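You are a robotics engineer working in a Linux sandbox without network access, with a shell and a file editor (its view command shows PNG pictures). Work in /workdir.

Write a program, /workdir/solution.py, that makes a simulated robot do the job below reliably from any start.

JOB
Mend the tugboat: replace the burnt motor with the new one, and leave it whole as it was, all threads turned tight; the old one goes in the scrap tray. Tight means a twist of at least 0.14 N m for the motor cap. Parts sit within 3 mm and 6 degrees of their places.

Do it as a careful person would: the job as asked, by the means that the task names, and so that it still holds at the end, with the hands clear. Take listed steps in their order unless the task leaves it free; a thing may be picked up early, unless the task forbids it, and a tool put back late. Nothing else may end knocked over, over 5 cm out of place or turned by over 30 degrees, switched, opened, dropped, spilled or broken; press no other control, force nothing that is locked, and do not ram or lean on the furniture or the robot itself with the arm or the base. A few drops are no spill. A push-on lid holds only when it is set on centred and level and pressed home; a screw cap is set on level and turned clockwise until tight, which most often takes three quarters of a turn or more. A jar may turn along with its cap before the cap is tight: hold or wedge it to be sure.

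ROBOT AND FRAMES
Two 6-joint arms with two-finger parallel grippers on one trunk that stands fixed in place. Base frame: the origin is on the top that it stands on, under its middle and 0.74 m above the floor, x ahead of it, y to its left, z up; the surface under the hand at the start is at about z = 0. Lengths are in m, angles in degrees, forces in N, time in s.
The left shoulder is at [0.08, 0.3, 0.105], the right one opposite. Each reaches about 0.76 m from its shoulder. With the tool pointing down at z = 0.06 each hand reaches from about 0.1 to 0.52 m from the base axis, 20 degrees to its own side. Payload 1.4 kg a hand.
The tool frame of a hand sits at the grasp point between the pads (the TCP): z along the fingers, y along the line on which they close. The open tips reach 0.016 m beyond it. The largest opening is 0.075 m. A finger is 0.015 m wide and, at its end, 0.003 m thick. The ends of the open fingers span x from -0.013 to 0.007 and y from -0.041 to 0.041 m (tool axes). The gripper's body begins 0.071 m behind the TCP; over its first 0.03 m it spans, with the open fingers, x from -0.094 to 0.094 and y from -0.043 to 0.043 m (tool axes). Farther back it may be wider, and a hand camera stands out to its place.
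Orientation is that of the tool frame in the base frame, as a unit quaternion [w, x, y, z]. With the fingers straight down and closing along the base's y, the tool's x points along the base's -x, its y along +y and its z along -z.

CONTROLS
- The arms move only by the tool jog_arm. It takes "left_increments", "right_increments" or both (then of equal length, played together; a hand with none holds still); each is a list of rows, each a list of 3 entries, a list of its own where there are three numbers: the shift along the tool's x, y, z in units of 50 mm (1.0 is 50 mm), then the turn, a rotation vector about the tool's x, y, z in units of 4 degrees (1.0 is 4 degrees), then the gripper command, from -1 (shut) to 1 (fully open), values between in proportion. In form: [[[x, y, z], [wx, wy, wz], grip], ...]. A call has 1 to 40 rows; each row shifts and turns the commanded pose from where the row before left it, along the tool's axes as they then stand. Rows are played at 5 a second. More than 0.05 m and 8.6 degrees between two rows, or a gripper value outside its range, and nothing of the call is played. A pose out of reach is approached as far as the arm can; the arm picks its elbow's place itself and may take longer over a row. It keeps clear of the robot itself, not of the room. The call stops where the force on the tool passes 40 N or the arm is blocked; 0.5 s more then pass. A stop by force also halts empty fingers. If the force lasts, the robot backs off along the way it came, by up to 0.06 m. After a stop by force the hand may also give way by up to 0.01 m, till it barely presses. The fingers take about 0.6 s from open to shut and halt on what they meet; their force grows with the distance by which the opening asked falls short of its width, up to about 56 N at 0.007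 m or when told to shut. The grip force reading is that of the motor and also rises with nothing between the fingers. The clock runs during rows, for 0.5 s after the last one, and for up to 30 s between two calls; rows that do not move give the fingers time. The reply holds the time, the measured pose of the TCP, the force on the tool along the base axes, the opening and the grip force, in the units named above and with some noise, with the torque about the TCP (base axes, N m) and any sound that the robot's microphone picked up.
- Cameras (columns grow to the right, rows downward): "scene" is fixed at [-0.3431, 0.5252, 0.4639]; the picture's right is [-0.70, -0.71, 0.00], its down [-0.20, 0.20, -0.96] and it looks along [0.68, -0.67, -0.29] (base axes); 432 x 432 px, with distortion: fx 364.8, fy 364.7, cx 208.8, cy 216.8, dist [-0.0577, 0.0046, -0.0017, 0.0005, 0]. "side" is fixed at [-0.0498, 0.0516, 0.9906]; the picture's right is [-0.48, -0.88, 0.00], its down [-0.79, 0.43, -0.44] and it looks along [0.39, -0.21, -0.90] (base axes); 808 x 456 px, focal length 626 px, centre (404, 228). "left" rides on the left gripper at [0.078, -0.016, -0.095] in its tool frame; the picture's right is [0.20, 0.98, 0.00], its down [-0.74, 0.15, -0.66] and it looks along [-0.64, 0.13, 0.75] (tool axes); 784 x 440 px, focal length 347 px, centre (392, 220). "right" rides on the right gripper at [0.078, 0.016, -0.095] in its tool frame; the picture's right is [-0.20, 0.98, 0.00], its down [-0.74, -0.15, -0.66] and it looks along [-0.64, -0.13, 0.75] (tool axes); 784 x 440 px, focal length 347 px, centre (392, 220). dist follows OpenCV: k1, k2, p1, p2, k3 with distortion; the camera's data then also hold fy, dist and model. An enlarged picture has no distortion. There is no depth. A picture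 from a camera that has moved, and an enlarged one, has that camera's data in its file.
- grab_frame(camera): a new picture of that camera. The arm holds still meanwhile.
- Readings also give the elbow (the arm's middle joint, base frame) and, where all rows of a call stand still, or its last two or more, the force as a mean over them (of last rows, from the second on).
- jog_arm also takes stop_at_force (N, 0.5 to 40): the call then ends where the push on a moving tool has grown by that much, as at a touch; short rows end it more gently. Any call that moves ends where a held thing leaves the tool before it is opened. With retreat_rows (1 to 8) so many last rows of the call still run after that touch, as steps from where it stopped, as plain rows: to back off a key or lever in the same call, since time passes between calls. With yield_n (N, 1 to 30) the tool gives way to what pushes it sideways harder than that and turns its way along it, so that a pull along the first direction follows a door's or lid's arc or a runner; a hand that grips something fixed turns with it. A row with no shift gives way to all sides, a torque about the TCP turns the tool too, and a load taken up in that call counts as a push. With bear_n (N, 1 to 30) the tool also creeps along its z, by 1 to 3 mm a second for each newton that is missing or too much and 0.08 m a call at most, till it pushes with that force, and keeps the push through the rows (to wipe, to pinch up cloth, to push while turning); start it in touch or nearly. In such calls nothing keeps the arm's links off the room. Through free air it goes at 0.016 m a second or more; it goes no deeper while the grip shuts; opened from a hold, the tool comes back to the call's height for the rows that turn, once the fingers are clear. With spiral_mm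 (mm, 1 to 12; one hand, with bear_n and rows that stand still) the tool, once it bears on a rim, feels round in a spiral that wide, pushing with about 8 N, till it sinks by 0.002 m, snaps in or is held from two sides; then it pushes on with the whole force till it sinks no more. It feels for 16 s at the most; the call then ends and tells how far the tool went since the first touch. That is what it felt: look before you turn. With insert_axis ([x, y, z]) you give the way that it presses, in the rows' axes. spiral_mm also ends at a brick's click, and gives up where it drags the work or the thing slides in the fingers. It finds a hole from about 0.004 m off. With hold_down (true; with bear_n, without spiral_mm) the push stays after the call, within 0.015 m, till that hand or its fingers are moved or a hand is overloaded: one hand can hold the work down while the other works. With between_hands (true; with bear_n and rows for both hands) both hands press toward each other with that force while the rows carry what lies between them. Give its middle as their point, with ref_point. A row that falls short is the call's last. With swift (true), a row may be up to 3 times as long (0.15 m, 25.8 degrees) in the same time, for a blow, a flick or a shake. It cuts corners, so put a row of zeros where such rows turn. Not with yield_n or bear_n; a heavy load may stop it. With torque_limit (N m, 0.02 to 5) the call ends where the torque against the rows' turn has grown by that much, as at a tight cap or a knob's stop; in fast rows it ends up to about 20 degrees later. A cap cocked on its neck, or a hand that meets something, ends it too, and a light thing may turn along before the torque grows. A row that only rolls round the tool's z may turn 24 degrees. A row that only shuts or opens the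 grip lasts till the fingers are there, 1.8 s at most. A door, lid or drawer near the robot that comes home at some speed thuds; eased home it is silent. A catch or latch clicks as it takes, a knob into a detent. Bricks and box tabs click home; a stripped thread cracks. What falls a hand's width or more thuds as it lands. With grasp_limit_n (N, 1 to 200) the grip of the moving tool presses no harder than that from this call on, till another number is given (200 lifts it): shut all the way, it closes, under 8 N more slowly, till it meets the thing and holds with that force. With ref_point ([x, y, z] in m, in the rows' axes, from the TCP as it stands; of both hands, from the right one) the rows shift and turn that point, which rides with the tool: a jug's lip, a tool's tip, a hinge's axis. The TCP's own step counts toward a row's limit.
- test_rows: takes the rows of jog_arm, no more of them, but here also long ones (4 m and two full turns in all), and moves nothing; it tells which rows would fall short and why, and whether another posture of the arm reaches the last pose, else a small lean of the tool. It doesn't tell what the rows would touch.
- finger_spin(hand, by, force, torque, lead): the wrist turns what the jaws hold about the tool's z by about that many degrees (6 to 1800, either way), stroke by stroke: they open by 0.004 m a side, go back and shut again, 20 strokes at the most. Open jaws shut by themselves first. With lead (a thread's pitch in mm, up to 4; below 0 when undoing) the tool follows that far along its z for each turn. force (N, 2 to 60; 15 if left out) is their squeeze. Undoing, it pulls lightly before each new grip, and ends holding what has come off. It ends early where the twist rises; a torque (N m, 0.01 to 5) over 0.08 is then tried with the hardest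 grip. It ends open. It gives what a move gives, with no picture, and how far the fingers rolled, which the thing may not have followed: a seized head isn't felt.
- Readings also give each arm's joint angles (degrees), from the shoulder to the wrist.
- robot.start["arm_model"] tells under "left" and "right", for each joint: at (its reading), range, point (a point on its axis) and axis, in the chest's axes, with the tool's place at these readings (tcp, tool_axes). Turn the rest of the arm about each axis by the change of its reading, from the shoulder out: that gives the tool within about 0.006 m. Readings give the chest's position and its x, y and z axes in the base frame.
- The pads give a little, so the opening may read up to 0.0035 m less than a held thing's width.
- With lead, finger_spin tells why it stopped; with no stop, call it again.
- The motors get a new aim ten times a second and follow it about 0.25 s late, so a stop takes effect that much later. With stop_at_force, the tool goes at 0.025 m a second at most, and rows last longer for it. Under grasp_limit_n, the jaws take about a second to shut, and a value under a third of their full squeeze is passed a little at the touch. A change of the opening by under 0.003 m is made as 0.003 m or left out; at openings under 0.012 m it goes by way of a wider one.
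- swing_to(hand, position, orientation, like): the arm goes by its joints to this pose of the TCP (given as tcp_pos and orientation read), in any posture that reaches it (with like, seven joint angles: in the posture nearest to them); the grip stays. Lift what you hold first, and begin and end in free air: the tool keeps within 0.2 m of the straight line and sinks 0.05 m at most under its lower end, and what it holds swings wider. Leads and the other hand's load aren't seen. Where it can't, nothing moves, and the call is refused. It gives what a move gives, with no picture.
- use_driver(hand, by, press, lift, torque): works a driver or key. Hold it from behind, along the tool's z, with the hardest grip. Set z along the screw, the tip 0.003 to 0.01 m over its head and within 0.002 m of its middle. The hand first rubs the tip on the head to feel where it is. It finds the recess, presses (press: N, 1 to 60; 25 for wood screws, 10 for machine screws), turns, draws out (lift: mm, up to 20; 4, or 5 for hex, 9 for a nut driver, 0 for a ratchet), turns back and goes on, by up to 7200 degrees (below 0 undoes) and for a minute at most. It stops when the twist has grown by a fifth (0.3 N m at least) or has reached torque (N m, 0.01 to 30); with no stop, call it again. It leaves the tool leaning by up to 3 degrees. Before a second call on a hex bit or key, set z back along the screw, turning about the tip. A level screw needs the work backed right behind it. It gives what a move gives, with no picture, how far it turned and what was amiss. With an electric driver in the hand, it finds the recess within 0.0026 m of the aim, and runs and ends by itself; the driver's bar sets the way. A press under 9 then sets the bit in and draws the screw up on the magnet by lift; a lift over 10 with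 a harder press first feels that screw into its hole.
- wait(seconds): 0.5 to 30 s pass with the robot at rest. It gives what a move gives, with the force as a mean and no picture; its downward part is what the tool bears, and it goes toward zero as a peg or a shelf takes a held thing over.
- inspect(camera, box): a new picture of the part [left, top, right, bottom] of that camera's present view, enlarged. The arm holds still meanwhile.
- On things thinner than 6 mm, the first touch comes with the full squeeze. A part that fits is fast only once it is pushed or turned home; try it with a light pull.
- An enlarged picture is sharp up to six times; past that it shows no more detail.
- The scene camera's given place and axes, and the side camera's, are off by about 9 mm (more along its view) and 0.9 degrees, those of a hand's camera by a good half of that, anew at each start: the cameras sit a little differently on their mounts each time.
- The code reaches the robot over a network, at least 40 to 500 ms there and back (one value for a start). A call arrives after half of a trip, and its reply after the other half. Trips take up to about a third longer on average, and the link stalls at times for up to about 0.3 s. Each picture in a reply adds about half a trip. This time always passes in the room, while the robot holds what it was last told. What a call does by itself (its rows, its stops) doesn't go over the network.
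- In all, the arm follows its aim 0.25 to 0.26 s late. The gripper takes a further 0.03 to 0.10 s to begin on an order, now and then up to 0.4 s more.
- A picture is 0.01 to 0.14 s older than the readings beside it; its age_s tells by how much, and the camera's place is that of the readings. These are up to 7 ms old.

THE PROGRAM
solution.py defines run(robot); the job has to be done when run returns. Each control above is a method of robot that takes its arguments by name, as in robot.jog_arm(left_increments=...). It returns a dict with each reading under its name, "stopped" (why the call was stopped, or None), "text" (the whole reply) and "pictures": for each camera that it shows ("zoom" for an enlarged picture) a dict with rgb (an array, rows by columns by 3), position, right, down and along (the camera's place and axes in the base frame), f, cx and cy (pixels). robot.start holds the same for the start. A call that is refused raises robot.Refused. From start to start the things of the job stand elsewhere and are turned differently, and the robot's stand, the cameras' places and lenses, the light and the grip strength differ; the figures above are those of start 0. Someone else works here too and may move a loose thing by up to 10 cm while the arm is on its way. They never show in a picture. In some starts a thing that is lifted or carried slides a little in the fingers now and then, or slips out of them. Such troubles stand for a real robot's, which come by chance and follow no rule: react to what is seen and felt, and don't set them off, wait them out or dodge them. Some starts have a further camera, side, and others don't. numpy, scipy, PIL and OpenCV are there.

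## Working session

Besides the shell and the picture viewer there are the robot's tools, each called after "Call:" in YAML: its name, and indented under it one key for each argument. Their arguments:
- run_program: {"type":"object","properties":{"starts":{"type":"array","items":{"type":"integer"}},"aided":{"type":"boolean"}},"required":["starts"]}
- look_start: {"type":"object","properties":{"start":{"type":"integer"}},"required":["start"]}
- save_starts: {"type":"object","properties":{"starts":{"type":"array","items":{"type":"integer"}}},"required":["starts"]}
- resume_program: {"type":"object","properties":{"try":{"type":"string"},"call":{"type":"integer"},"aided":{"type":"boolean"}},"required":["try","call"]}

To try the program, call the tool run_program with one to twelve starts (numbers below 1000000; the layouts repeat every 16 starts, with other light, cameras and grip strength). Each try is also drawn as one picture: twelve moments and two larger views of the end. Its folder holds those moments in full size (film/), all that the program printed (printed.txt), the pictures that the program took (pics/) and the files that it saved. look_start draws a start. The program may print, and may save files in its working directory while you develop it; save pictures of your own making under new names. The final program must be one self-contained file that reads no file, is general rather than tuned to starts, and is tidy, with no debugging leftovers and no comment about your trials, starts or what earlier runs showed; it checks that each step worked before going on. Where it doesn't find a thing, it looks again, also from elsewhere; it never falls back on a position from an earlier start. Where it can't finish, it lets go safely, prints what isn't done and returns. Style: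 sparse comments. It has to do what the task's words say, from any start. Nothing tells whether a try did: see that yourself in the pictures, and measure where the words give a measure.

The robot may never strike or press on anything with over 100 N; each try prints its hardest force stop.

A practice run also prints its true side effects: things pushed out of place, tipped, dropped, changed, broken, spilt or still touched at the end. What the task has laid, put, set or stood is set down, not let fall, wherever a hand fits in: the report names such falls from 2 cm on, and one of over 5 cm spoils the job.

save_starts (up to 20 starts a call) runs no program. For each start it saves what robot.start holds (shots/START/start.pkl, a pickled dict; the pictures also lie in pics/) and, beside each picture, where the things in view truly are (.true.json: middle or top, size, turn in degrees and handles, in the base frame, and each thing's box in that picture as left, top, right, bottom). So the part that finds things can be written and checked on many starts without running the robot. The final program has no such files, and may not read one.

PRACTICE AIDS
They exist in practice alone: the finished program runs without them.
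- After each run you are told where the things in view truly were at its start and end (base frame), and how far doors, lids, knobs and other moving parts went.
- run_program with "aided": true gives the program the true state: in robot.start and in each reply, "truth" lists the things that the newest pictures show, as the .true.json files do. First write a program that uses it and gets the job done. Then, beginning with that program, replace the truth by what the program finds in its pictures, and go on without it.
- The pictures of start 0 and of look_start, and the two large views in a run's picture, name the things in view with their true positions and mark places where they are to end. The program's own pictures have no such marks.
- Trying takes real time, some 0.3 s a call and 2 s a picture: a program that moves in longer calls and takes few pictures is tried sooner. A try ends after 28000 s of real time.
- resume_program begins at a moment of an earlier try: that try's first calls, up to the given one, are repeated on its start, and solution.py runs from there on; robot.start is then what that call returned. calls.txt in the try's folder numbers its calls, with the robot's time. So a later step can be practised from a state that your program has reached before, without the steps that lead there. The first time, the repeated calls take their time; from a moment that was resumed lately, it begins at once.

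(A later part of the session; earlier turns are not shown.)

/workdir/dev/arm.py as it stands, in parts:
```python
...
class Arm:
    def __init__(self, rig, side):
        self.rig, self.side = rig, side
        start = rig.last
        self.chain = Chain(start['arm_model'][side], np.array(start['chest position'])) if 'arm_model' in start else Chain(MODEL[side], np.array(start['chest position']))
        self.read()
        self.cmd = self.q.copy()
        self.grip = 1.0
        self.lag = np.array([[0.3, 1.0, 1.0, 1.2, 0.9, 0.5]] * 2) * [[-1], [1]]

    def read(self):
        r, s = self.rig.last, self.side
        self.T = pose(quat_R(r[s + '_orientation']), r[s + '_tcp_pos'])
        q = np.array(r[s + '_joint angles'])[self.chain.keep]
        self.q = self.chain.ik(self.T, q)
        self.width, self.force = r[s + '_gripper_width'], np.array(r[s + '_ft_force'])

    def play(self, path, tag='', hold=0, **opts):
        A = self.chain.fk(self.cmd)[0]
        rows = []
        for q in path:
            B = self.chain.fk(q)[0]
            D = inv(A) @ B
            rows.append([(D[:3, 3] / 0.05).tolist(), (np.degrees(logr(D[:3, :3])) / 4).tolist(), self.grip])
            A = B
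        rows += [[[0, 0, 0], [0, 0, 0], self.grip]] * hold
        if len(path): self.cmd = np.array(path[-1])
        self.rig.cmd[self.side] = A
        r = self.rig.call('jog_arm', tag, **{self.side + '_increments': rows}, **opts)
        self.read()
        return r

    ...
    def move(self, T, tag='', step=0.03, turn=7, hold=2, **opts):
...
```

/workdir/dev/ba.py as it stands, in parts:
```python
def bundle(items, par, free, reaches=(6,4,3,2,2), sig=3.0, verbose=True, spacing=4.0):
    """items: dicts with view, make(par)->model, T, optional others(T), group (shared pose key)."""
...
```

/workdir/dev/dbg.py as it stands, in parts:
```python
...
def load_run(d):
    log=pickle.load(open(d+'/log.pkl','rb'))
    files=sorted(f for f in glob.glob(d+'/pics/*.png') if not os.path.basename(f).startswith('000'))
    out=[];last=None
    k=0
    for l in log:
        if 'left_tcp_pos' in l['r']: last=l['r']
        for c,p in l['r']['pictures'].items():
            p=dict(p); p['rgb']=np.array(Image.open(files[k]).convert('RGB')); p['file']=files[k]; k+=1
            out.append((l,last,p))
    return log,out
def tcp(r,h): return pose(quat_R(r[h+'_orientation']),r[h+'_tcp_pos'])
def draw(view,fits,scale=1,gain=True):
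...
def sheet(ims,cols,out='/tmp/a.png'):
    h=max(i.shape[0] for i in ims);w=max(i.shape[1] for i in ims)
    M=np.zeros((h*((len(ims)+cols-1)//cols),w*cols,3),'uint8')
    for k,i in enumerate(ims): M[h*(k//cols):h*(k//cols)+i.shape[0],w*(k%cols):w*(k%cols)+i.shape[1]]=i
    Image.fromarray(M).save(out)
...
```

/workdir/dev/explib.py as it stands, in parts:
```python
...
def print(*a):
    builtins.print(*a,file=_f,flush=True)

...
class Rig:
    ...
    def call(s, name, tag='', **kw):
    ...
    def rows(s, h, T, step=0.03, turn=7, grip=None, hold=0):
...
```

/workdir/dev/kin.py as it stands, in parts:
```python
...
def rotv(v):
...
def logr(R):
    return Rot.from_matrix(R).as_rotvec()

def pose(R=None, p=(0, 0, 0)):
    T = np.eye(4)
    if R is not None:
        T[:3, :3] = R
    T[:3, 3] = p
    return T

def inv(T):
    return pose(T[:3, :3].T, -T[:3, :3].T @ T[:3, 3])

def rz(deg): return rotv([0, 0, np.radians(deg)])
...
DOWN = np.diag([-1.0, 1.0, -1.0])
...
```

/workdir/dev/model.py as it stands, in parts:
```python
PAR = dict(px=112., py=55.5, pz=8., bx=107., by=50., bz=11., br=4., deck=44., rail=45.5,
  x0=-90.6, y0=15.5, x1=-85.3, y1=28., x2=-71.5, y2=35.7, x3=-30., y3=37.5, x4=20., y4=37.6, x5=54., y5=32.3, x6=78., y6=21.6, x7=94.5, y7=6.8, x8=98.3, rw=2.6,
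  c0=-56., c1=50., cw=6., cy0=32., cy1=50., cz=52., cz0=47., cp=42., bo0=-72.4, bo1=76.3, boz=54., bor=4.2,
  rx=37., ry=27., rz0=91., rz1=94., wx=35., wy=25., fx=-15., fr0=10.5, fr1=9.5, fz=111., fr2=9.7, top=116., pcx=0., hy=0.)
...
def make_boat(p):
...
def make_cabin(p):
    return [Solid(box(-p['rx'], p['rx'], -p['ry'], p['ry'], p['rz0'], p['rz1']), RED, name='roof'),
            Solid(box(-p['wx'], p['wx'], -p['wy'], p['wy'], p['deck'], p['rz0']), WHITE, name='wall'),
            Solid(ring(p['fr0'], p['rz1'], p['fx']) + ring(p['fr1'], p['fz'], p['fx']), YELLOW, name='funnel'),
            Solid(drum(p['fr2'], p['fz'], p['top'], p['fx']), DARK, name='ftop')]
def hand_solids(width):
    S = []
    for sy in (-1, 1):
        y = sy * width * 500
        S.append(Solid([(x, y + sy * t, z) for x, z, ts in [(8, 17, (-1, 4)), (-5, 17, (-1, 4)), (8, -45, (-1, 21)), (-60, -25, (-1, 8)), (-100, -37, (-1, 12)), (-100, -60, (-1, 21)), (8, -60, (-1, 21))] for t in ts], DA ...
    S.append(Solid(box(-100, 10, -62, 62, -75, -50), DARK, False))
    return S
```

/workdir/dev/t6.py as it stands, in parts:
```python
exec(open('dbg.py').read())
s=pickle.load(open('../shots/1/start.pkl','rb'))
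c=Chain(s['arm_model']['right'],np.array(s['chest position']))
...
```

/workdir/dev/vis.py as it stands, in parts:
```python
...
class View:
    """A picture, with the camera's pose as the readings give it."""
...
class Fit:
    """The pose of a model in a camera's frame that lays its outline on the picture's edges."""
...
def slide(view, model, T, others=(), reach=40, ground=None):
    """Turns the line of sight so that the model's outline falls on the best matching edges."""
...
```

Call:
run_program:
  starts: [1]

```text
start 1: the program ran to its end; ended at 78 s after 50 calls; force stops 1, the hardest at 41 N; side effects: none; picture: runs/007_start1/film.png
truly, at the start (base frame, m): new motor middle [0.138, -0.001, 0.012], turned -52.0 degrees; boat cabin middle [0.297, -0.11, 0.08], turned -90.0 degrees; scrap tray top [0.194, -0.107, 0.004], turned 93.0 degrees; push pin middle [0.357, 0.281, 0.017], turned -90.0 degrees; push pin middle [0.357, 0.335, 0.017], turned -90.0 degrees; drive link middle [0.324, 0.282, 0.017], turned -90.0 degrees; link stand middle [0.337, 0.308, 0.009], turned -90.0 degrees; drive link middle [0.324, 0.336, 0.017], turned -90.0 degrees; drive motor middle [0.244, 0.28, 0.008], turned -94.0 degrees; drive motor middle [0.244, 0.34, 0.008], turned -84.0 degrees; leaflet middle [0.531, 0.48, 0.133], turned -90.0 degrees; drive cover middle [0.167, 0.33, 0.006], turned -94.0 degrees; drive cover middle [0.167, 0.24, 0.006], turned -87.0 degrees; scrap tray middle [0.194, -0.107, 0.011], turned 93.0 degrees; leaflet middle [0.516, -0.015, 0.133], turned -92.0 degrees; motor stand middle [0.177, 0.05, 0.006], turned -90.0 degrees
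truly, at the end (base frame, m): new motor middle [0.138, -0.001, 0.012], turned -52.0 degrees; boat cabin middle [0.297, -0.11, 0.08], turned -90.0 degrees; scrap tray top [0.194, -0.107, 0.004], turned 93.0 degrees; push pin middle [0.357, 0.281, 0.017], turned -90.0 degrees; push pin middle [0.357, 0.335, 0.017], turned -90.0 degrees; drive link middle [0.324, 0.282, 0.017], turned -90.0 degrees; scrap tray middle [0.194, -0.107, 0.011], turned 93.0 degrees; link stand middle [0.337, 0.308, 0.009], turned -90.0 degrees; drive link middle [0.324, 0.336, 0.017], turned -90.0 degrees; drive motor middle [0.244, 0.28, 0.008], turned -94.0 degrees; drive motor middle [0.244, 0.34, 0.008], turned -84.0 degrees; leaflet middle [0.531, 0.48, 0.133], turned -90.0 degrees; drive cover middle [0.167, 0.33, 0.006], turned -94.0 degrees; drive cover middle [0.167, 0.24, 0.006], turned -87.0 degrees; motor stand middle [0.177, 0.05, 0.006], turned -90.0 degrees; leaflet middle [0.516, -0.015, 0.133], turned -92.0 degrees
```

```bash
cd /workdir; d=$(ls -d runs/* | tail -1); cat $d/out.txt | tr -s ' '
```

```text
1 up goal-q [ 0.18 -0.01 -0.04 -0.39 0.24 0.3 ] err [-1.8 -0.4 0.1] [0.2 0.5 0.1] lag [ 0.48 -1.01 0.96 0.81 1.14 0.8 ]
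2 A goal-q [-0.18 0.01 -0.2 0.2 -0.23 -0.34] err [-0.3 0.3 -0.7] [-0.2 -0.2 -0.2] lag [ 0.26 1.01 -1.2 1.09 0.81 -0.84]
3 A goal-q [ 0.09 -0.08 -0.12 0.09 -0.01 -0.07] err [ 0.2 -0.4 -0.9] [-0.1 0.1 -0.2] lag [-0.21 0.92 -1.29 1.13 -0.91 -0.85]
4 A goal-q [-0.16 -0.05 0.06 -0.01 -0. 0. ] err [-0.3 0.8 0. ] [0. 0. 0.2] lag [ 0.14 -1.06 -1.2 1.11 -0.9 -0.75]
5 A goal-q [ 0.06 -0.02 -0.03 -0.06 -0.01 0.22] err [ 0.1 -0.5 -0.2] [-0.1 0.1 0.2] lag [-0.17 -1.07 0.93 1.06 -0.9 -0.54]
6 A goal-q [-0.22 0. -0.28 0.05 -0.01 -0.06] err [-1.3 0.3 -1.1] [-0.2 0.2 0.2] lag [-0.04 -1.04 0.68 1.17 -0.91 0.68]
7 A goal-q [ 0.15 -0.08 -0.08 -0.07 0.1 -0.17] err [-0.3 -0.8 -0.7] [-0.1 0.2 -0.3] lag [-0.03 -1.12 -1.3 0.98 -0.79 0.57]
8 creep t 15.2 p [ 296.8 -130.6 149.8] err [ 2.2 -1.2 -9.9] [-1.5 0.5 0.6] F [-1.3, -0.9, -3.9] Tq [0.01, -0.14, 0.04] w 0.0749 0.0 
9 [0.002, 0, 0] goal-q [-0.07 0.13 -0.06 0.06 -0.11 0.25] err [0.1 0. 0.4] [-0. -0.2 0.3] lag [-0.13 1.14 -1.34 1.05 0.76 -0.58]
10 [0.002, 0, 0] goal-q [-0.11 -0.41 0.28 -0.1 0.1 -0.11] err [ 0.1 1.3 -0.9] [-0.1 0.2 0. ] lag [-0.22 0.7 -1.06 0.89 -0.8 0.59]
11 [0.002, 0, 0] goal-q [-0.1 -0.24 0.15 0.33 -0.22 -0.27] err [ 1.5 1.4 -0.6] [-0. -0.3 -0.2] lag [-0.31 -1.31 1.09 -0.87 0.56 0.43]
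12 [0.002, 0, 0] goal-q [-0.05 -0.19 -0.1 -0.06 0.09 0.11] err [-0.6 0.1 -1.3] [-0.2 0.3 0.2] lag [-0.33 -1.46 0.97 1.05 -0.73 -0.52]
13 [0.002, 0, 0] goal-q [ 0.06 -0.1 -0.01 -0.11 -0.13 0.14] err [ 0.2 -0.8 -0.4] [-0.2 0.1 0.1] lag [-0.27 -1.52 -1.13 1. 0.48 -0.49]
14 [0, -0.001, 0] goal-q [-0.12 0.15 -0.29 0.14 0. -0.12] err [-0.9 0.1 -0.5] [0. 0. 0.] lag [-0.4 -1.35 0.7 -0.79 -0.75 -0.62]
15 [0, -0.001, 0] goal-q [-0.07 0.02 -0.25 -0.11 -0.02 -0.07] err [-1.3 -0.7 -0.8] [-0.2 0.2 0. ] lag [-0.45 0.81 -1.37 0.94 -0.77 -0.49]
16 [0, -0.001, 0] goal-q [ 0.06 -0.07 -0.04 0.1 0.11 -0.02] err [ 0.2 0.2 -0.6] [ 0.1 0.1 -0.1] lag [-0.37 0.71 -1.37 -0.72 -0.61 -0.44]
17 [0, -0.001, 0] goal-q [-0.05 0.18 -0.05 -0.13 -0.11 0.11] err [-0.5 -0.6 0.8] [-0.1 -0.1 0.2] lag [-0.05 -1.2 -1.37 0.84 0.39 -0.31]
18 [0, -0.001, 0] goal-q [ 0.04 -0. 0.05 0.18 0.01 -0.12] err [0.7 0.5 0.1] [ 0.2 -0.2 -0.2] lag [-0.34 0.8 -1.3 -0.56 -0.73 -0.54]
19 [-0.003, 0.002, 0] goal-q [ 0.38 -0.09 0.32 -0.12 0.12 0.05] err [ 1.5 -0.8 0.8] [ 0.2 -0. -0.3] lag [ 0.33 -1.33 1.08 0.75 -0.63 0.66]
20 [-0.003, 0.002, 0] goal-q [-0.03 -0.07 0. 0.07 -0.11 -0.03] err [ 0.4 0.1 -0.3] [-0.1 -0.1 0. ] lag [ 0.23 -1.38 1.01 -0.52 0.3 0.57]
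21 [-0.003, 0.002, 0] goal-q [-0.06 -0.07 -0.01 0.08 0. -0.23] err [-0.1 0.5 -0.4] [ 0. 0. -0.2] lag [ 0.19 -1.43 1.01 -0.52 -0.74 0.37]
22 [-0.003, 0.002, 0] goal-q [ 0.22 -0.05 -0.1 0.03 0.11 -0.11] err [ 0.2 -0.8 -0.7] [ 0. 0.2 -0.3] lag [-0.13 -1.47 0.91 -0.57 -0.63 -0.65]
23 [-0.003, 0.002, 0] goal-q [-0.04 0.26 -0.18 0.16 -0.1 -0.12] err [-0.2 -0.2 0.5] [ 0.1 -0.2 -0.1] lag [ 0.19 -1.2 -1.5 -0.41 0.22 -0.64]
24 [0, 0, -0.01] goal-q [ 0.01 -0.06 -0.13 -0.61 0.08 -0.16] err [-2.5 -1.9 -0.5] [-0.5 0.6 -0.2] lag [-0.17 0.73 0.89 -1.15 -0.66 -0.66]
25 [0, 0, -0.01] goal-q [ 0.12 0. 0.28 -0.29 0.12 -0.05] err [ 0. -0.3 1.2] [ 0.1 0.1 -0.2] lag [-0.06 -1.25 -1.18 -1.32 -0.62 -0.52]
26 [0, 0, -0.01] goal-q [-0.04 0.1 -0.17 0.31 -0.1 0.13] err [ 0.6 0.3 -0.3] [ 0.1 -0.2 0.2] lag [ 0.17 -1.15 0.74 -0.95 0.13 -0.34]
27 [0, 0, -0.01] goal-q [-0.03 -0.05 -0.1 0.03 0.11 0.13] err [-0.4 0.2 -0.7] [0. 0.2 0.2] lag [ 0.17 0.7 -1.34 0.8 -0.56 -0.34]
28 [0, 0, -0.01] goal-q [ 0.01 0.03 -0.17 0.14 -0. 0.17] err [ 0.1 -0.1 -0.6] [0. 0. 0.2] lag [ 0.21 0.77 -1.49 0.91 0.15 -0.3 ]
29 B goal-q [-0.49 0.19 0.19 -0.12 -0.41 -0.09] err [0. 0.7 1.4] [-0.3 -0.4 0.4] lag [-0.66 -1.06 0.97 -1.13 -0.26 0.55]
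30 B goal-q [ 0.06 0.11 -0.02 -0.05 -0.36 -0.25] err [ 0.1 -1.1 0.3] [-0.3 -0.2 -0.3] lag [-0.51 0.82 0.91 -1.16 -0.95 0.4 ]
31 B goal-q [-0.07 -0.04 -0.08 0. 0.02 0.08] err [-0.4 0.1 -0.4] [-0. 0.1 0.1] lag [ 0.11 0.76 0.85 -1.1 -0.85 -0.54]
32 B goal-q [ 0.26 -0.12 0.03 0.01 0.14 0.07] err [ 0.4 -0.5 -0.3] [ 0.1 0.1 -0.2] lag [-0.26 0.67 -1.43 -1.09 -0.74 -0.55]
33 B goal-q [-0.05 0.07 0.13 0.02 -0.05 0.1 ] err [0.6 0.2 0.7] [ 0. -0.2 0.1] lag [ 0.07 -1.03 -1.32 -1.08 0.1 -0.53]
34 B goal-q [ 0.03 -0.04 -0.12 0.03 -0.09 0.17] err [-0.2 -0.6 -0.6] [-0.1 0.1 0.1] lag [-0.28 0.73 0.79 -1.07 0.07 -0.45]
35 C goal-q [ 0.29 1.02 1.2 -4.33 1.14 0.81] err [-10.1 -2.3 10.9] [0.3 2.4 0.5] lag [-0.02 1.76 2.02 -5.47 0.29 0.19]
36 C goal-q [ 0.36 1.19 0.81 -3.72 1.3 0.77] err [-9.7 -1.9 9.6] [0.6 2.1 0.4] lag [ 0.44 2.74 2.59 -8.33 1.41 1.35]
37 C goal-q [ 0.35 1.2 0.49 -3.16 1.36 0.76] err [-9.3 -1.5 8.1] [0.7 1.9 0.4] lag [ 0.72 3.7 2.91 -10.75 2.51 1.96]
38 C goal-q [ 0.37 0.81 0.42 -2.96 1.29 0.78] err [-9.1 -1.7 6.5] [0.6 2.1 0.4] lag [ 1.02 4.28 3.24 -13.07 3.53 2.59]
39 C goal-q [ 0.32 0.79 0.35 -2.75 1.27 0.85] err [-8.7 -1.5 6. ] [0.6 2. 0.5] lag [ 1.27 4.9 3.51 -15.23 4.55 3.28]
40 C goal-q [ 0.44 1.72 0.48 -3.33 1.29 0.96] err [-9.3 -2.2 9.8] [0.8 1.5 0.5] lag [ 1.64 6.46 3.91 -18.01 5.58 4.07]
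42 touch goal-q [ 0.08 5.16 0.4 -7.58 1.48 0.86] err [-20.1 -4.6 23.5] [0.6 2.4 0.8] lag [ 1.29 9.9 3.83 -22.26 5.77 3.82]
42 t 67.6 p [ 229.9 -224.6 18.5] err [-48.3 -10.5 58.1] [ 1.8 10.1 2.8] F [0.0, -0.7, 0.1] Tq [-0.01, -0.02, 0.02] w 0.003 0.0 stopped in row 15 (right hand): the force on the tool changed by as much as was asked; the commanded pose now lies on the row's line, as far along as the tool got stops so far: 1, the hardest at 41 N | stopped in row 15 (right hand): the force on the tool changed by as much as was asked; the commanded pose now lies on the row's line, as far along as the tool got
43 t 69.0 p [ 229.8 -224.6 18.5] err [-48.4 -10.5 58.1] [ 1.8 10.1 2.8] F [0.3, -1.0, 0.9] Tq [0.0, -0.01, 0.01] w 0.003 0.1 stops so far: 1, the hardest at 41 N
right hand would fall short: row 1 (row 1: joint 4 at its end (1 is at the shoulder); short by 1.346 m and 0.0 degrees; no clear posture reaches the last pose from here)
44 up3 t 70.6 p [ 229.4 -224.7 18.8] err [-48.8 -10.6 58.4] [ 1.8 10.2 2.8] F [-0.5, -0.8, -2.1] Tq [0.05, -0.12, 0.01] w 0.003 0.1 stops so far: 1, the hardest at 41 N
45 up3 t 72.0 p [ 229.4 -225.1 19.1] err [-48.8 -11. 58.7] [ 1.7 10.3 2.7] F [0.1, -1.4, -2.5] Tq [0.04, -0.05, 0.0] w 0.003 0.0 stops so far: 1, the hardest at 41 N
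46 up3 t 73.4 p [ 227.7 -225.6 20.2] err [-50.5 -11.5 59.8] [ 1.6 10.7 2.7] F [-1.7, -2.5, -4.2] Tq [0.06, -0.12, 0.0] w 0.003 0.1 stops so far: 1, the hardest at 41 N
47 up3 t 74.7 p [ 227.4 -225.8 22.5] err [-50.8 -11.7 62.1] [ 1.3 11. 2.7] F [-0.4, -0.9, -5.1] Tq [0.05, -0.12, 0.0] w 0.003 0.1 stops so far: 1, the hardest at 41 N
48 up3 t 76.1 p [ 227.5 -225.9 25.3] err [-50.7 -11.8 64.9] [ 1.3 11.1 2.7] F [-0.1, 0.4, -5.0] Tq [0.04, -0.14, -0.03] w 0.003 0.0 stops so far: 1, the hardest at 41 N
49 up3 t 77.5 p [ 228.1 -225.6 28.1] err [-50.1 -11.5 67.7] [ 1.3 11.1 2.7] F [-0.4, -1.4, -4.7] Tq [0.06, -0.13, 0.01] w 0.003 0.2 stops so far: 1, the hardest at 41 N
```

```bash
cd /workdir/dev; python3 - <<'E'
exec(open('dbg.py').read())
for h in ('left','right'):
    Es=[]
    for i in range(32):
        s=pickle.load(open(f'../shots/{i}/start.pkl','rb'))
        Es.append(inv(tcp(s,h))@View(s['pictures'][h]).T)
    Es=np.array(Es); np.set_printoptions(precision=4)
    print(h,Es[:,:3,3].mean(0),Es[:,:3,3].std(0),Rot.from_matrix(Es[:,:3,:3]).mean().as_matrix().T,Es[:,:3,:3].std(0).max())
    print(np.array(s['arm_model'][h]['point']).tolist())
s=pickle.load(open(f'../shots/1/start.pkl','rb'))
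open('armmodel.py','w').write('MODEL='+repr(s['arm_model'])+'\n')
E
cat > e4.py <<'E'
def run(robot):
    g = Rig(robot); h='right'; a = Arm(g, h)
    def pic(tag, zoom=False):
        g.call('grab_frame', tag, camera=h)
        if zoom: g.call('inspect', tag+'z', camera=h, box=[196,40,588,260])
    a.move(pose(DOWN, [0.33, -0.31, 0.14]), 'up')
    a.move(pose(rz(-60)@DOWN, [0.30, -0.33, 0.13]), 'plain', hold=3)
    for gr in (0.3,-0.3,-0.85,1):
        a.grip=gr; a.play([],hold=6); pic('finger',True)
    for yaw,lean,p in [(0,0,[0.27,-0.17,0.15]),(50,0,[0.28,-0.15,0.145]),(90,0,[0.297,-0.17,0.145]),(90,0,[0.297,-0.12,0.145]),(135,0,[0.32,-0.14,0.145]),(110,20,[0.30,-0.13,0.17]),
                       (60,25,[0.28,-0.13,0.2]),(0,0,[0.26,-0.11,0.15]),(-30,0,[0.26,-0.08,0.15]),(-70,0,[0.28,-0.06,0.145]),(-60,20,[0.27,-0.07,0.18]),(0,20,[0.29,-0.11,0.16]),(0,0,[0.22,-0.11,0.15])]:
        az=np.arctan2(p[1]+0.3,p[0]-0.06)
        a.move(pose(rotv(np.radians(lean)*np.array([np.sin(az),-np.cos(az),0]))@rz(yaw)@DOWN,p),'v',hold=3); pic('boat',True)
E
cat kin.py explib.py armmodel.py arm.py e4.py > ../solution.py
```

```text
left [ 0.0782 -0.0161 -0.0938] [0.0012 0.0009 0.0007] [[ 0.203   0.9792 -0.0002]
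 [-0.7387  0.153  -0.6564]
 [-0.6427  0.1334  0.7544]] 0.0012083773957974739
[[0.06, 0.3, -0.0409], [0.08, 0.2997, 0.0], [0.08, 0.2997, 0.0], [0.1912, 0.2985, 0.2395], [0.4431, 0.2956, 0.2521], [0.4831, 0.2952, 0.1784], [0.4438, 0.2949, 0.1428]]
right [ 0.078   0.0161 -0.0953] [0.0004 0.0005 0.0003] [[-0.2032  0.9791 -0.0001]
 [-0.7386 -0.1534 -0.6564]
 [-0.6427 -0.1333  0.7544]] 0.0012315063398812946
[[0.06, -0.3, -0.0409], [0.08, -0.2998, 0.0], [0.08, -0.2998, 0.0], [0.1928, -0.2985, 0.2387], [0.4443, -0.2957, 0.2582], [0.4833, -0.2953, 0.184], [0.4436, -0.295, 0.1489]]
```

Call:
run_program:
  starts: [1,14,17]

```text
start 1: the program crashed; ended at 60 s after 51 calls; force stops 0; side effects: none; picture: runs/008_start1/film.png
truly, at the start (base frame, m): new motor middle [0.138, -0.001, 0.012], turned -52.0 degrees; boat cabin middle [0.297, -0.11, 0.08], turned -90.0 degrees; scrap tray top [0.194, -0.107, 0.004], turned 93.0 degrees; push pin middle [0.357, 0.281, 0.017], turned -90.0 degrees; push pin middle [0.357, 0.335, 0.017], turned -90.0 degrees; drive link middle [0.324, 0.282, 0.017], turned -90.0 degrees; link stand middle [0.337, 0.308, 0.009], turned -90.0 degrees; drive link middle [0.324, 0.336, 0.017], turned -90.0 degrees; drive motor middle [0.244, 0.28, 0.008], turned -94.0 degrees; drive motor middle [0.244, 0.34, 0.008], turned -84.0 degrees; leaflet middle [0.531, 0.48, 0.133], turned -90.0 degrees; drive cover middle [0.167, 0.33, 0.006], turned -94.0 degrees; drive cover middle [0.167, 0.24, 0.006], turned -87.0 degrees; scrap tray middle [0.194, -0.107, 0.011], turned 93.0 degrees; leaflet middle [0.516, -0.015, 0.133], turned -92.0 degrees; motor stand middle [0.177, 0.05, 0.006], turned -90.0 degrees
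truly, at the end (base frame, m): new motor middle [0.138, -0.001, 0.012], turned -52.0 degrees; boat cabin middle [0.297, -0.11, 0.08], turned -90.0 degrees; scrap tray top [0.194, -0.107, 0.004], turned 93.0 degrees; push pin middle [0.357, 0.281, 0.017], turned -90.0 degrees; push pin middle [0.357, 0.335, 0.017], turned -90.0 degrees; drive link middle [0.324, 0.282, 0.017], turned -90.0 degrees; link stand middle [0.337, 0.308, 0.009], turned -90.0 degrees; drive link middle [0.324, 0.336, 0.017], turned -90.0 degrees; scrap tray middle [0.194, -0.107, 0.011], turned 93.0 degrees; drive motor middle [0.244, 0.28, 0.008], turned -94.0 degrees; drive motor middle [0.244, 0.34, 0.008], turned -84.0 degrees; leaflet middle [0.531, 0.48, 0.133], turned -90.0 degrees; motor stand middle [0.177, 0.05, 0.006], turned -90.0 degrees; leaflet middle [0.516, -0.015, 0.133], turned -92.0 degrees; drive cover middle [0.167, 0.33, 0.006], turned -94.0 degrees; drive cover middle [0.167, 0.24, 0.006], turned -87.0 degrees
Traceback (most recent call last):
  File "solution.py", line 198, in run
    a.move(pose(rotv(np.radians(lean)*np.array([np.sin(az),-np.cos(az),0]))@rz(yaw)@DOWN,p),'v',hold=3); pic('boat',True)
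    ~~~~~~^^^^^^^^^^^^^^^^^^^^^^^^^^^^^^^^^^^^^^^^^^^^^^^^^^^^^^^^^^^^^^^^^^^^^^^^^^^^^^^^^^^^^^^^^^^^^
  File "solution.py", line 172, in move
    r = self.play(rows, tag, hold, **opts)
  File "solution.py", line 145, in play
    r = self.rig.call('jog_arm', tag, **{self.side + '_increments': rows}, **opts)
  File "solution.py", line 83, in call
    r = getattr(s.robot, name)(**kw)
Refused: row 1 steps farther than a row can; nothing moved

start 14: the program crashed; ended at 14 s after 15 calls; force stops 0; side effects: none; picture: runs/008_start14/film.png
truly, at the start (base frame, m): new motor middle [0.211, -0.148, 0.012], turned 101.0 degrees; boat cabin middle [0.297, -0.11, 0.08], turned -90.0 degrees; scrap tray top [0.227, -0.295, 0.004], turned -90.0 degrees; push pin middle [0.357, 0.281, 0.017], turned -90.0 degrees; push pin middle [0.357, 0.335, 0.017], turned -90.0 degrees; drive link middle [0.324, 0.282, 0.017], turned -90.0 degrees; link stand middle [0.337, 0.308, 0.009], turned -90.0 degrees; drive link middle [0.324, 0.336, 0.017], turned -90.0 degrees; drive motor middle [0.244, 0.28, 0.008], turned -94.0 degrees; drive motor middle [0.244, 0.34, 0.008], turned -84.0 degrees; leaflet middle [0.511, -0.12, 0.133], turned -88.0 degrees; scrap tray middle [0.227, -0.295, 0.011], turned -90.0 degrees; leaflet middle [0.531, 0.48, 0.133], turned -90.0 degrees; drive cover middle [0.167, 0.33, 0.006], turned -94.0 degrees; motor stand middle [0.177, 0.05, 0.006], turned -90.0 degrees
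truly, at the end (base frame, m): new motor middle [0.211, -0.148, 0.012], turned 101.0 degrees; boat cabin middle [0.297, -0.11, 0.08], turned -90.0 degrees; scrap tray top [0.227, -0.295, 0.004], turned -90.0 degrees; push pin middle [0.357, 0.281, 0.017], turned -90.0 degrees; push pin middle [0.357, 0.335, 0.017], turned -90.0 degrees; drive link middle [0.324, 0.282, 0.017], turned -90.0 degrees; link stand middle [0.337, 0.308, 0.009], turned -90.0 degrees; drive link middle [0.324, 0.336, 0.017], turned -90.0 degrees; scrap tray middle [0.227, -0.295, 0.011], turned -90.0 degrees; drive motor middle [0.244, 0.28, 0.008], turned -94.0 degrees; drive motor middle [0.244, 0.34, 0.008], turned -84.0 degrees; leaflet middle [0.531, 0.48, 0.133], turned -90.0 degrees; drive cover middle [0.167, 0.33, 0.006], turned -94.0 degrees; leaflet middle [0.511, -0.12, 0.133], turned -88.0 degrees; motor stand middle [0.177, 0.05, 0.006], turned -90.0 degrees
Traceback (most recent call last):
  File "solution.py", line 198, in run
    a.move(pose(rotv(np.radians(lean)*np.array([np.sin(az),-np.cos(az),0]))@rz(yaw)@DOWN,p),'v',hold=3); pic('boat',True)
    ~~~~~~^^^^^^^^^^^^^^^^^^^^^^^^^^^^^^^^^^^^^^^^^^^^^^^^^^^^^^^^^^^^^^^^^^^^^^^^^^^^^^^^^^^^^^^^^^^^^
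  File "solution.py", line 172, in move
    r = self.play(rows, tag, hold, **opts)
  File "solution.py", line 145, in play
    r = self.rig.call('jog_arm', tag, **{self.side + '_increments': rows}, **opts)
  File "solution.py", line 83, in call
    r = getattr(s.robot, name)(**kw)
Refused: row 1 steps farther than a row can; nothing moved

start 17: the program crashed; ended at 16 s after 15 calls; force stops 0; side effects: none; picture: runs/008_start17/film.png
truly, at the start (base frame, m): new motor middle [0.138, -0.001, 0.012], turned -52.0 degrees; boat cabin middle [0.297, -0.11, 0.08], turned -90.0 degrees; scrap tray top [0.194, -0.107, 0.004], turned 93.0 degrees; push pin middle [0.357, 0.281, 0.017], turned -90.0 degrees; push pin middle [0.357, 0.335, 0.017], turned -90.0 degrees; drive link middle [0.324, 0.282, 0.017], turned -90.0 degrees; link stand middle [0.337, 0.308, 0.009], turned -90.0 degrees; drive link middle [0.324, 0.336, 0.017], turned -90.0 degrees; drive motor middle [0.244, 0.28, 0.008], turned -94.0 degrees; drive motor middle [0.244, 0.34, 0.008], turned -84.0 degrees; leaflet middle [0.531, 0.48, 0.133], turned -90.0 degrees; drive cover middle [0.167, 0.33, 0.006], turned -94.0 degrees; drive cover middle [0.167, 0.24, 0.006], turned -87.0 degrees; scrap tray middle [0.194, -0.107, 0.011], turned 93.0 degrees; leaflet middle [0.516, -0.015, 0.133], turned -92.0 degrees; motor stand middle [0.177, 0.05, 0.006], turned -90.0 degrees
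truly, at the end (base frame, m): new motor middle [0.138, -0.001, 0.012], turned -52.0 degrees; boat cabin middle [0.297, -0.11, 0.08], turned -90.0 degrees; scrap tray top [0.194, -0.107, 0.004], turned 93.0 degrees; push pin middle [0.357, 0.281, 0.017], turned -90.0 degrees; push pin middle [0.357, 0.335, 0.017], turned -90.0 degrees; drive link middle [0.324, 0.282, 0.017], turned -90.0 degrees; link stand middle [0.337, 0.308, 0.009], turned -90.0 degrees; drive link middle [0.324, 0.336, 0.017], turned -90.0 degrees; drive motor middle [0.244, 0.28, 0.008], turned -94.0 degrees; drive motor middle [0.244, 0.34, 0.008], turned -84.0 degrees; leaflet middle [0.531, 0.48, 0.133], turned -90.0 degrees; drive cover middle [0.167, 0.33, 0.006], turned -94.0 degrees; drive cover middle [0.167, 0.24, 0.006], turned -87.0 degrees; scrap tray middle [0.194, -0.107, 0.011], turned 93.0 degrees; leaflet middle [0.516, -0.015, 0.133], turned -92.0 degrees; motor stand middle [0.177, 0.05, 0.006], turned -90.0 degrees
Traceback (most recent call last):
  File "solution.py", line 198, in run
    a.move(pose(rotv(np.radians(lean)*np.array([np.sin(az),-np.cos(az),0]))@rz(yaw)@DOWN,p),'v',hold=3); pic('boat',True)
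    ~~~~~~^^^^^^^^^^^^^^^^^^^^^^^^^^^^^^^^^^^^^^^^^^^^^^^^^^^^^^^^^^^^^^^^^^^^^^^^^^^^^^^^^^^^^^^^^^^^^
  File "solution.py", line 172, in move
    r = self.play(rows, tag, hold, **opts)
  File "solution.py", line 145, in play
    r = self.rig.call('jog_arm', tag, **{self.side + '_increments': rows}, **opts)
  File "solution.py", line 83, in call
    r = getattr(s.robot, name)(**kw)
Refused: row 1 steps farther than a row can; nothing moved
```

```bash
cd /workdir/dev; python3 - <<'E'
s=open('arm.py').read()
s=s.replace("""            D = inv(A) @ B
            rows.append([(D[:3, 3] / 0.05).tolist(), (np.degrees(logr(D[:3, :3])) / 4).tolist(), self.grip])
""","""            D = inv(A) @ B
            w = logr(D[:3, :3])
            n = int(max(np.linalg.norm(D[:3, 3]) / 0.048, np.linalg.norm(w) / 0.145)) + 1
            rows += [[(rotv(-w * i / n) @ D[:3, 3] / n / 0.05).tolist(), (np.degrees(w) / n / 4).tolist(), self.grip] for i in range(n)]
""")
open('arm.py','w').write(s)
E
cat > t8.py <<'E'
exec(open('dbg.py').read()); exec(open('ba.py').read())
log,pics=load_run('../runs/008_start1')
B=pose(rz(-90),[0.297,-0.11,0])
par=json.load(open('par.json')); par.update(pz=12,bz=15,cz=49,cz0=45.5)
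mk=lambda p:make_boat(p)+make_cabin(p)
model=mk(par)
items=[]
E0=pose(np.array([[-0.2032,0.9791,0],[-0.7386,-0.1534,-0.6564],[-0.6427,-0.1333,0.7544]]).T,[0.078,0.016,-0.095])
ims=[]
for l,r,p in pics:
    v=View(p)
    if l['tag']=='finger': print((inv(tcp(r,'right'))@v.T)[:3,3]*1e3)
    if l['tag']=='fingerz': ims.append(draw(v,[]))
    if not l['tag'].startswith('boat'): continue
    v.solids=[(s,inv(E0)) for s in hand_solids(r['right_gripper_width']-0.004)]
    T0=inv(v.T)@B
    if l['tag']=='boat': f=Fit(v,model,T0,[0.03]*3+[0.1]*3,start=slide(v,model,T0),reaches=(14,10,6,3,2))
    else: f=Fit(v,model,T0,[0.03]*3+[0.1]*3,start=f.T,reaches=(6,3))
    items.append(dict(view=v,make=mk,T=f.T,zoom=1 if l['tag']=='boat' else 1.5))
free=[k for k in PAR if k not in('deck','top','rx','rail','hy','cp')]
par=bundle(items,par,free,reaches=(5,4,3,3,2,2,2,2))
json.dump(par,open('par2.json','w'))
for it in items:
    C=B@inv(it['T']);v=it['view']
    print((C[:3,3]-v.T[:3,3])*1000,np.degrees(logr(C[:3,:3]@v.T[:3,:3].T)))
m=mk(par)
for k in (3,13): 
    it=items[k]; ims.append(draw(it['view'],[Fit(it['view'],m,it['T'],[0.03]*3+[0.1]*3,reaches=(2,))]))
sheet(ims,2)
E
python3 t8.py
```

```text
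[ 78.76  16.75 -94.32]
[ 78.74  17.13 -94.64]
[ 78.85  16.91 -94.64]
[ 78.8   17.   -94.64]
reach 5 share 0.794 med 0.304
reach 4 share 0.857 med 0.244
reach 3 share 0.858 med 0.236
reach 3 share 0.861 med 0.222
reach 2 share 0.862 med 0.222
reach 2 share 0.862 med 0.202
reach 2 share 0.864 med 0.194
reach 2 share 0.866 med 0.191
px=112.16, py=55.78, pz=9.89, bx=106.58, by=50.27, bz=11.61, br=3.67, x0=-90.75, y0=15.66, x1=-85.15, y1=27.83, x2=-71.98, y2=35.40, x3=-30.13(±0.8), y3=37.42, x4=20.17(±0.3), y4=37.38, x5=51.98, y5=33.36, x6=77.49, y6=21.58, x7=95.29, y7=5.80, x8=98.56, rw=2.85, c0=-56.35, c1=50.30, cw=6.04, cy0=32.09, cy1=50.18, cz=48.56, cz0=48.76, bo0=-72.36, bo1=76.49, boz=54.11, bor=4.11, ry=26.96, rz0=89.54, rz1=91.46, wx=34.30, wy=26.13, fx=-15.10, fr0=9.98, fr1=9.28, fz=109.92, fr2=9.36, pcx=0.06
[ 8.11 -3.82  1.48] [-1.44  0.34  0.61]
[ 8.42 -3.69  1.35] [-1.5   0.39  0.67]
[8.17 2.93 2.53] [-1.4   0.12  0.67]
[8.47 3.09 2.64] [-1.46  0.16  0.75]
[3.73 7.69 2.7 ] [-1.49  0.34  0.99]
[3.84 7.91 2.71] [-1.54  0.36  1.  ]
[4.84 7.2  2.68] [-1.55 -0.25  0.8 ]
[4.82 7.27 2.52] [-1.54 -0.25  0.77]
[-2.51  8.52  1.46] [-1.36  0.36  0.97]
[-2.45  8.64  1.33] [-1.37  0.4   0.99]
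[0.09 6.24 2.78] [-1.91 -0.08  0.67]
[0.24 6.4  2.78] [-1.92 -0.03  0.66]
[4.13 2.86 5.31] [-2.38  0.02  0.79]
[3.55 3.14 5.01] [-2.37 -0.11  0.66]
[ 7.34 -2.8   0.27] [-1.87  0.02  1.06]
[ 7.4  -2.81  0.23] [-1.88  0.02  1.08]
[ 6.65 -5.72 -2.32] [-2.07  0.42  0.52]
[ 6.2  -6.05 -2.73] [-2.03  0.26  0.64]
[ 0.67 -8.24 -5.03] [-2.08  0.69  0.81]
[ 0.65 -8.31 -5.08] [-2.09  0.69  0.81]
[-0.21 -6.93 -6.43] [-2.25  0.57  0.84]
[-0.18 -7.05 -6.15] [-2.19  0.59  0.88]
[ 4.85 -4.05  1.55] [-2.03  0.55  0.93]
[ 4.97 -4.06  1.42] [-2.02  0.57  0.92]
```

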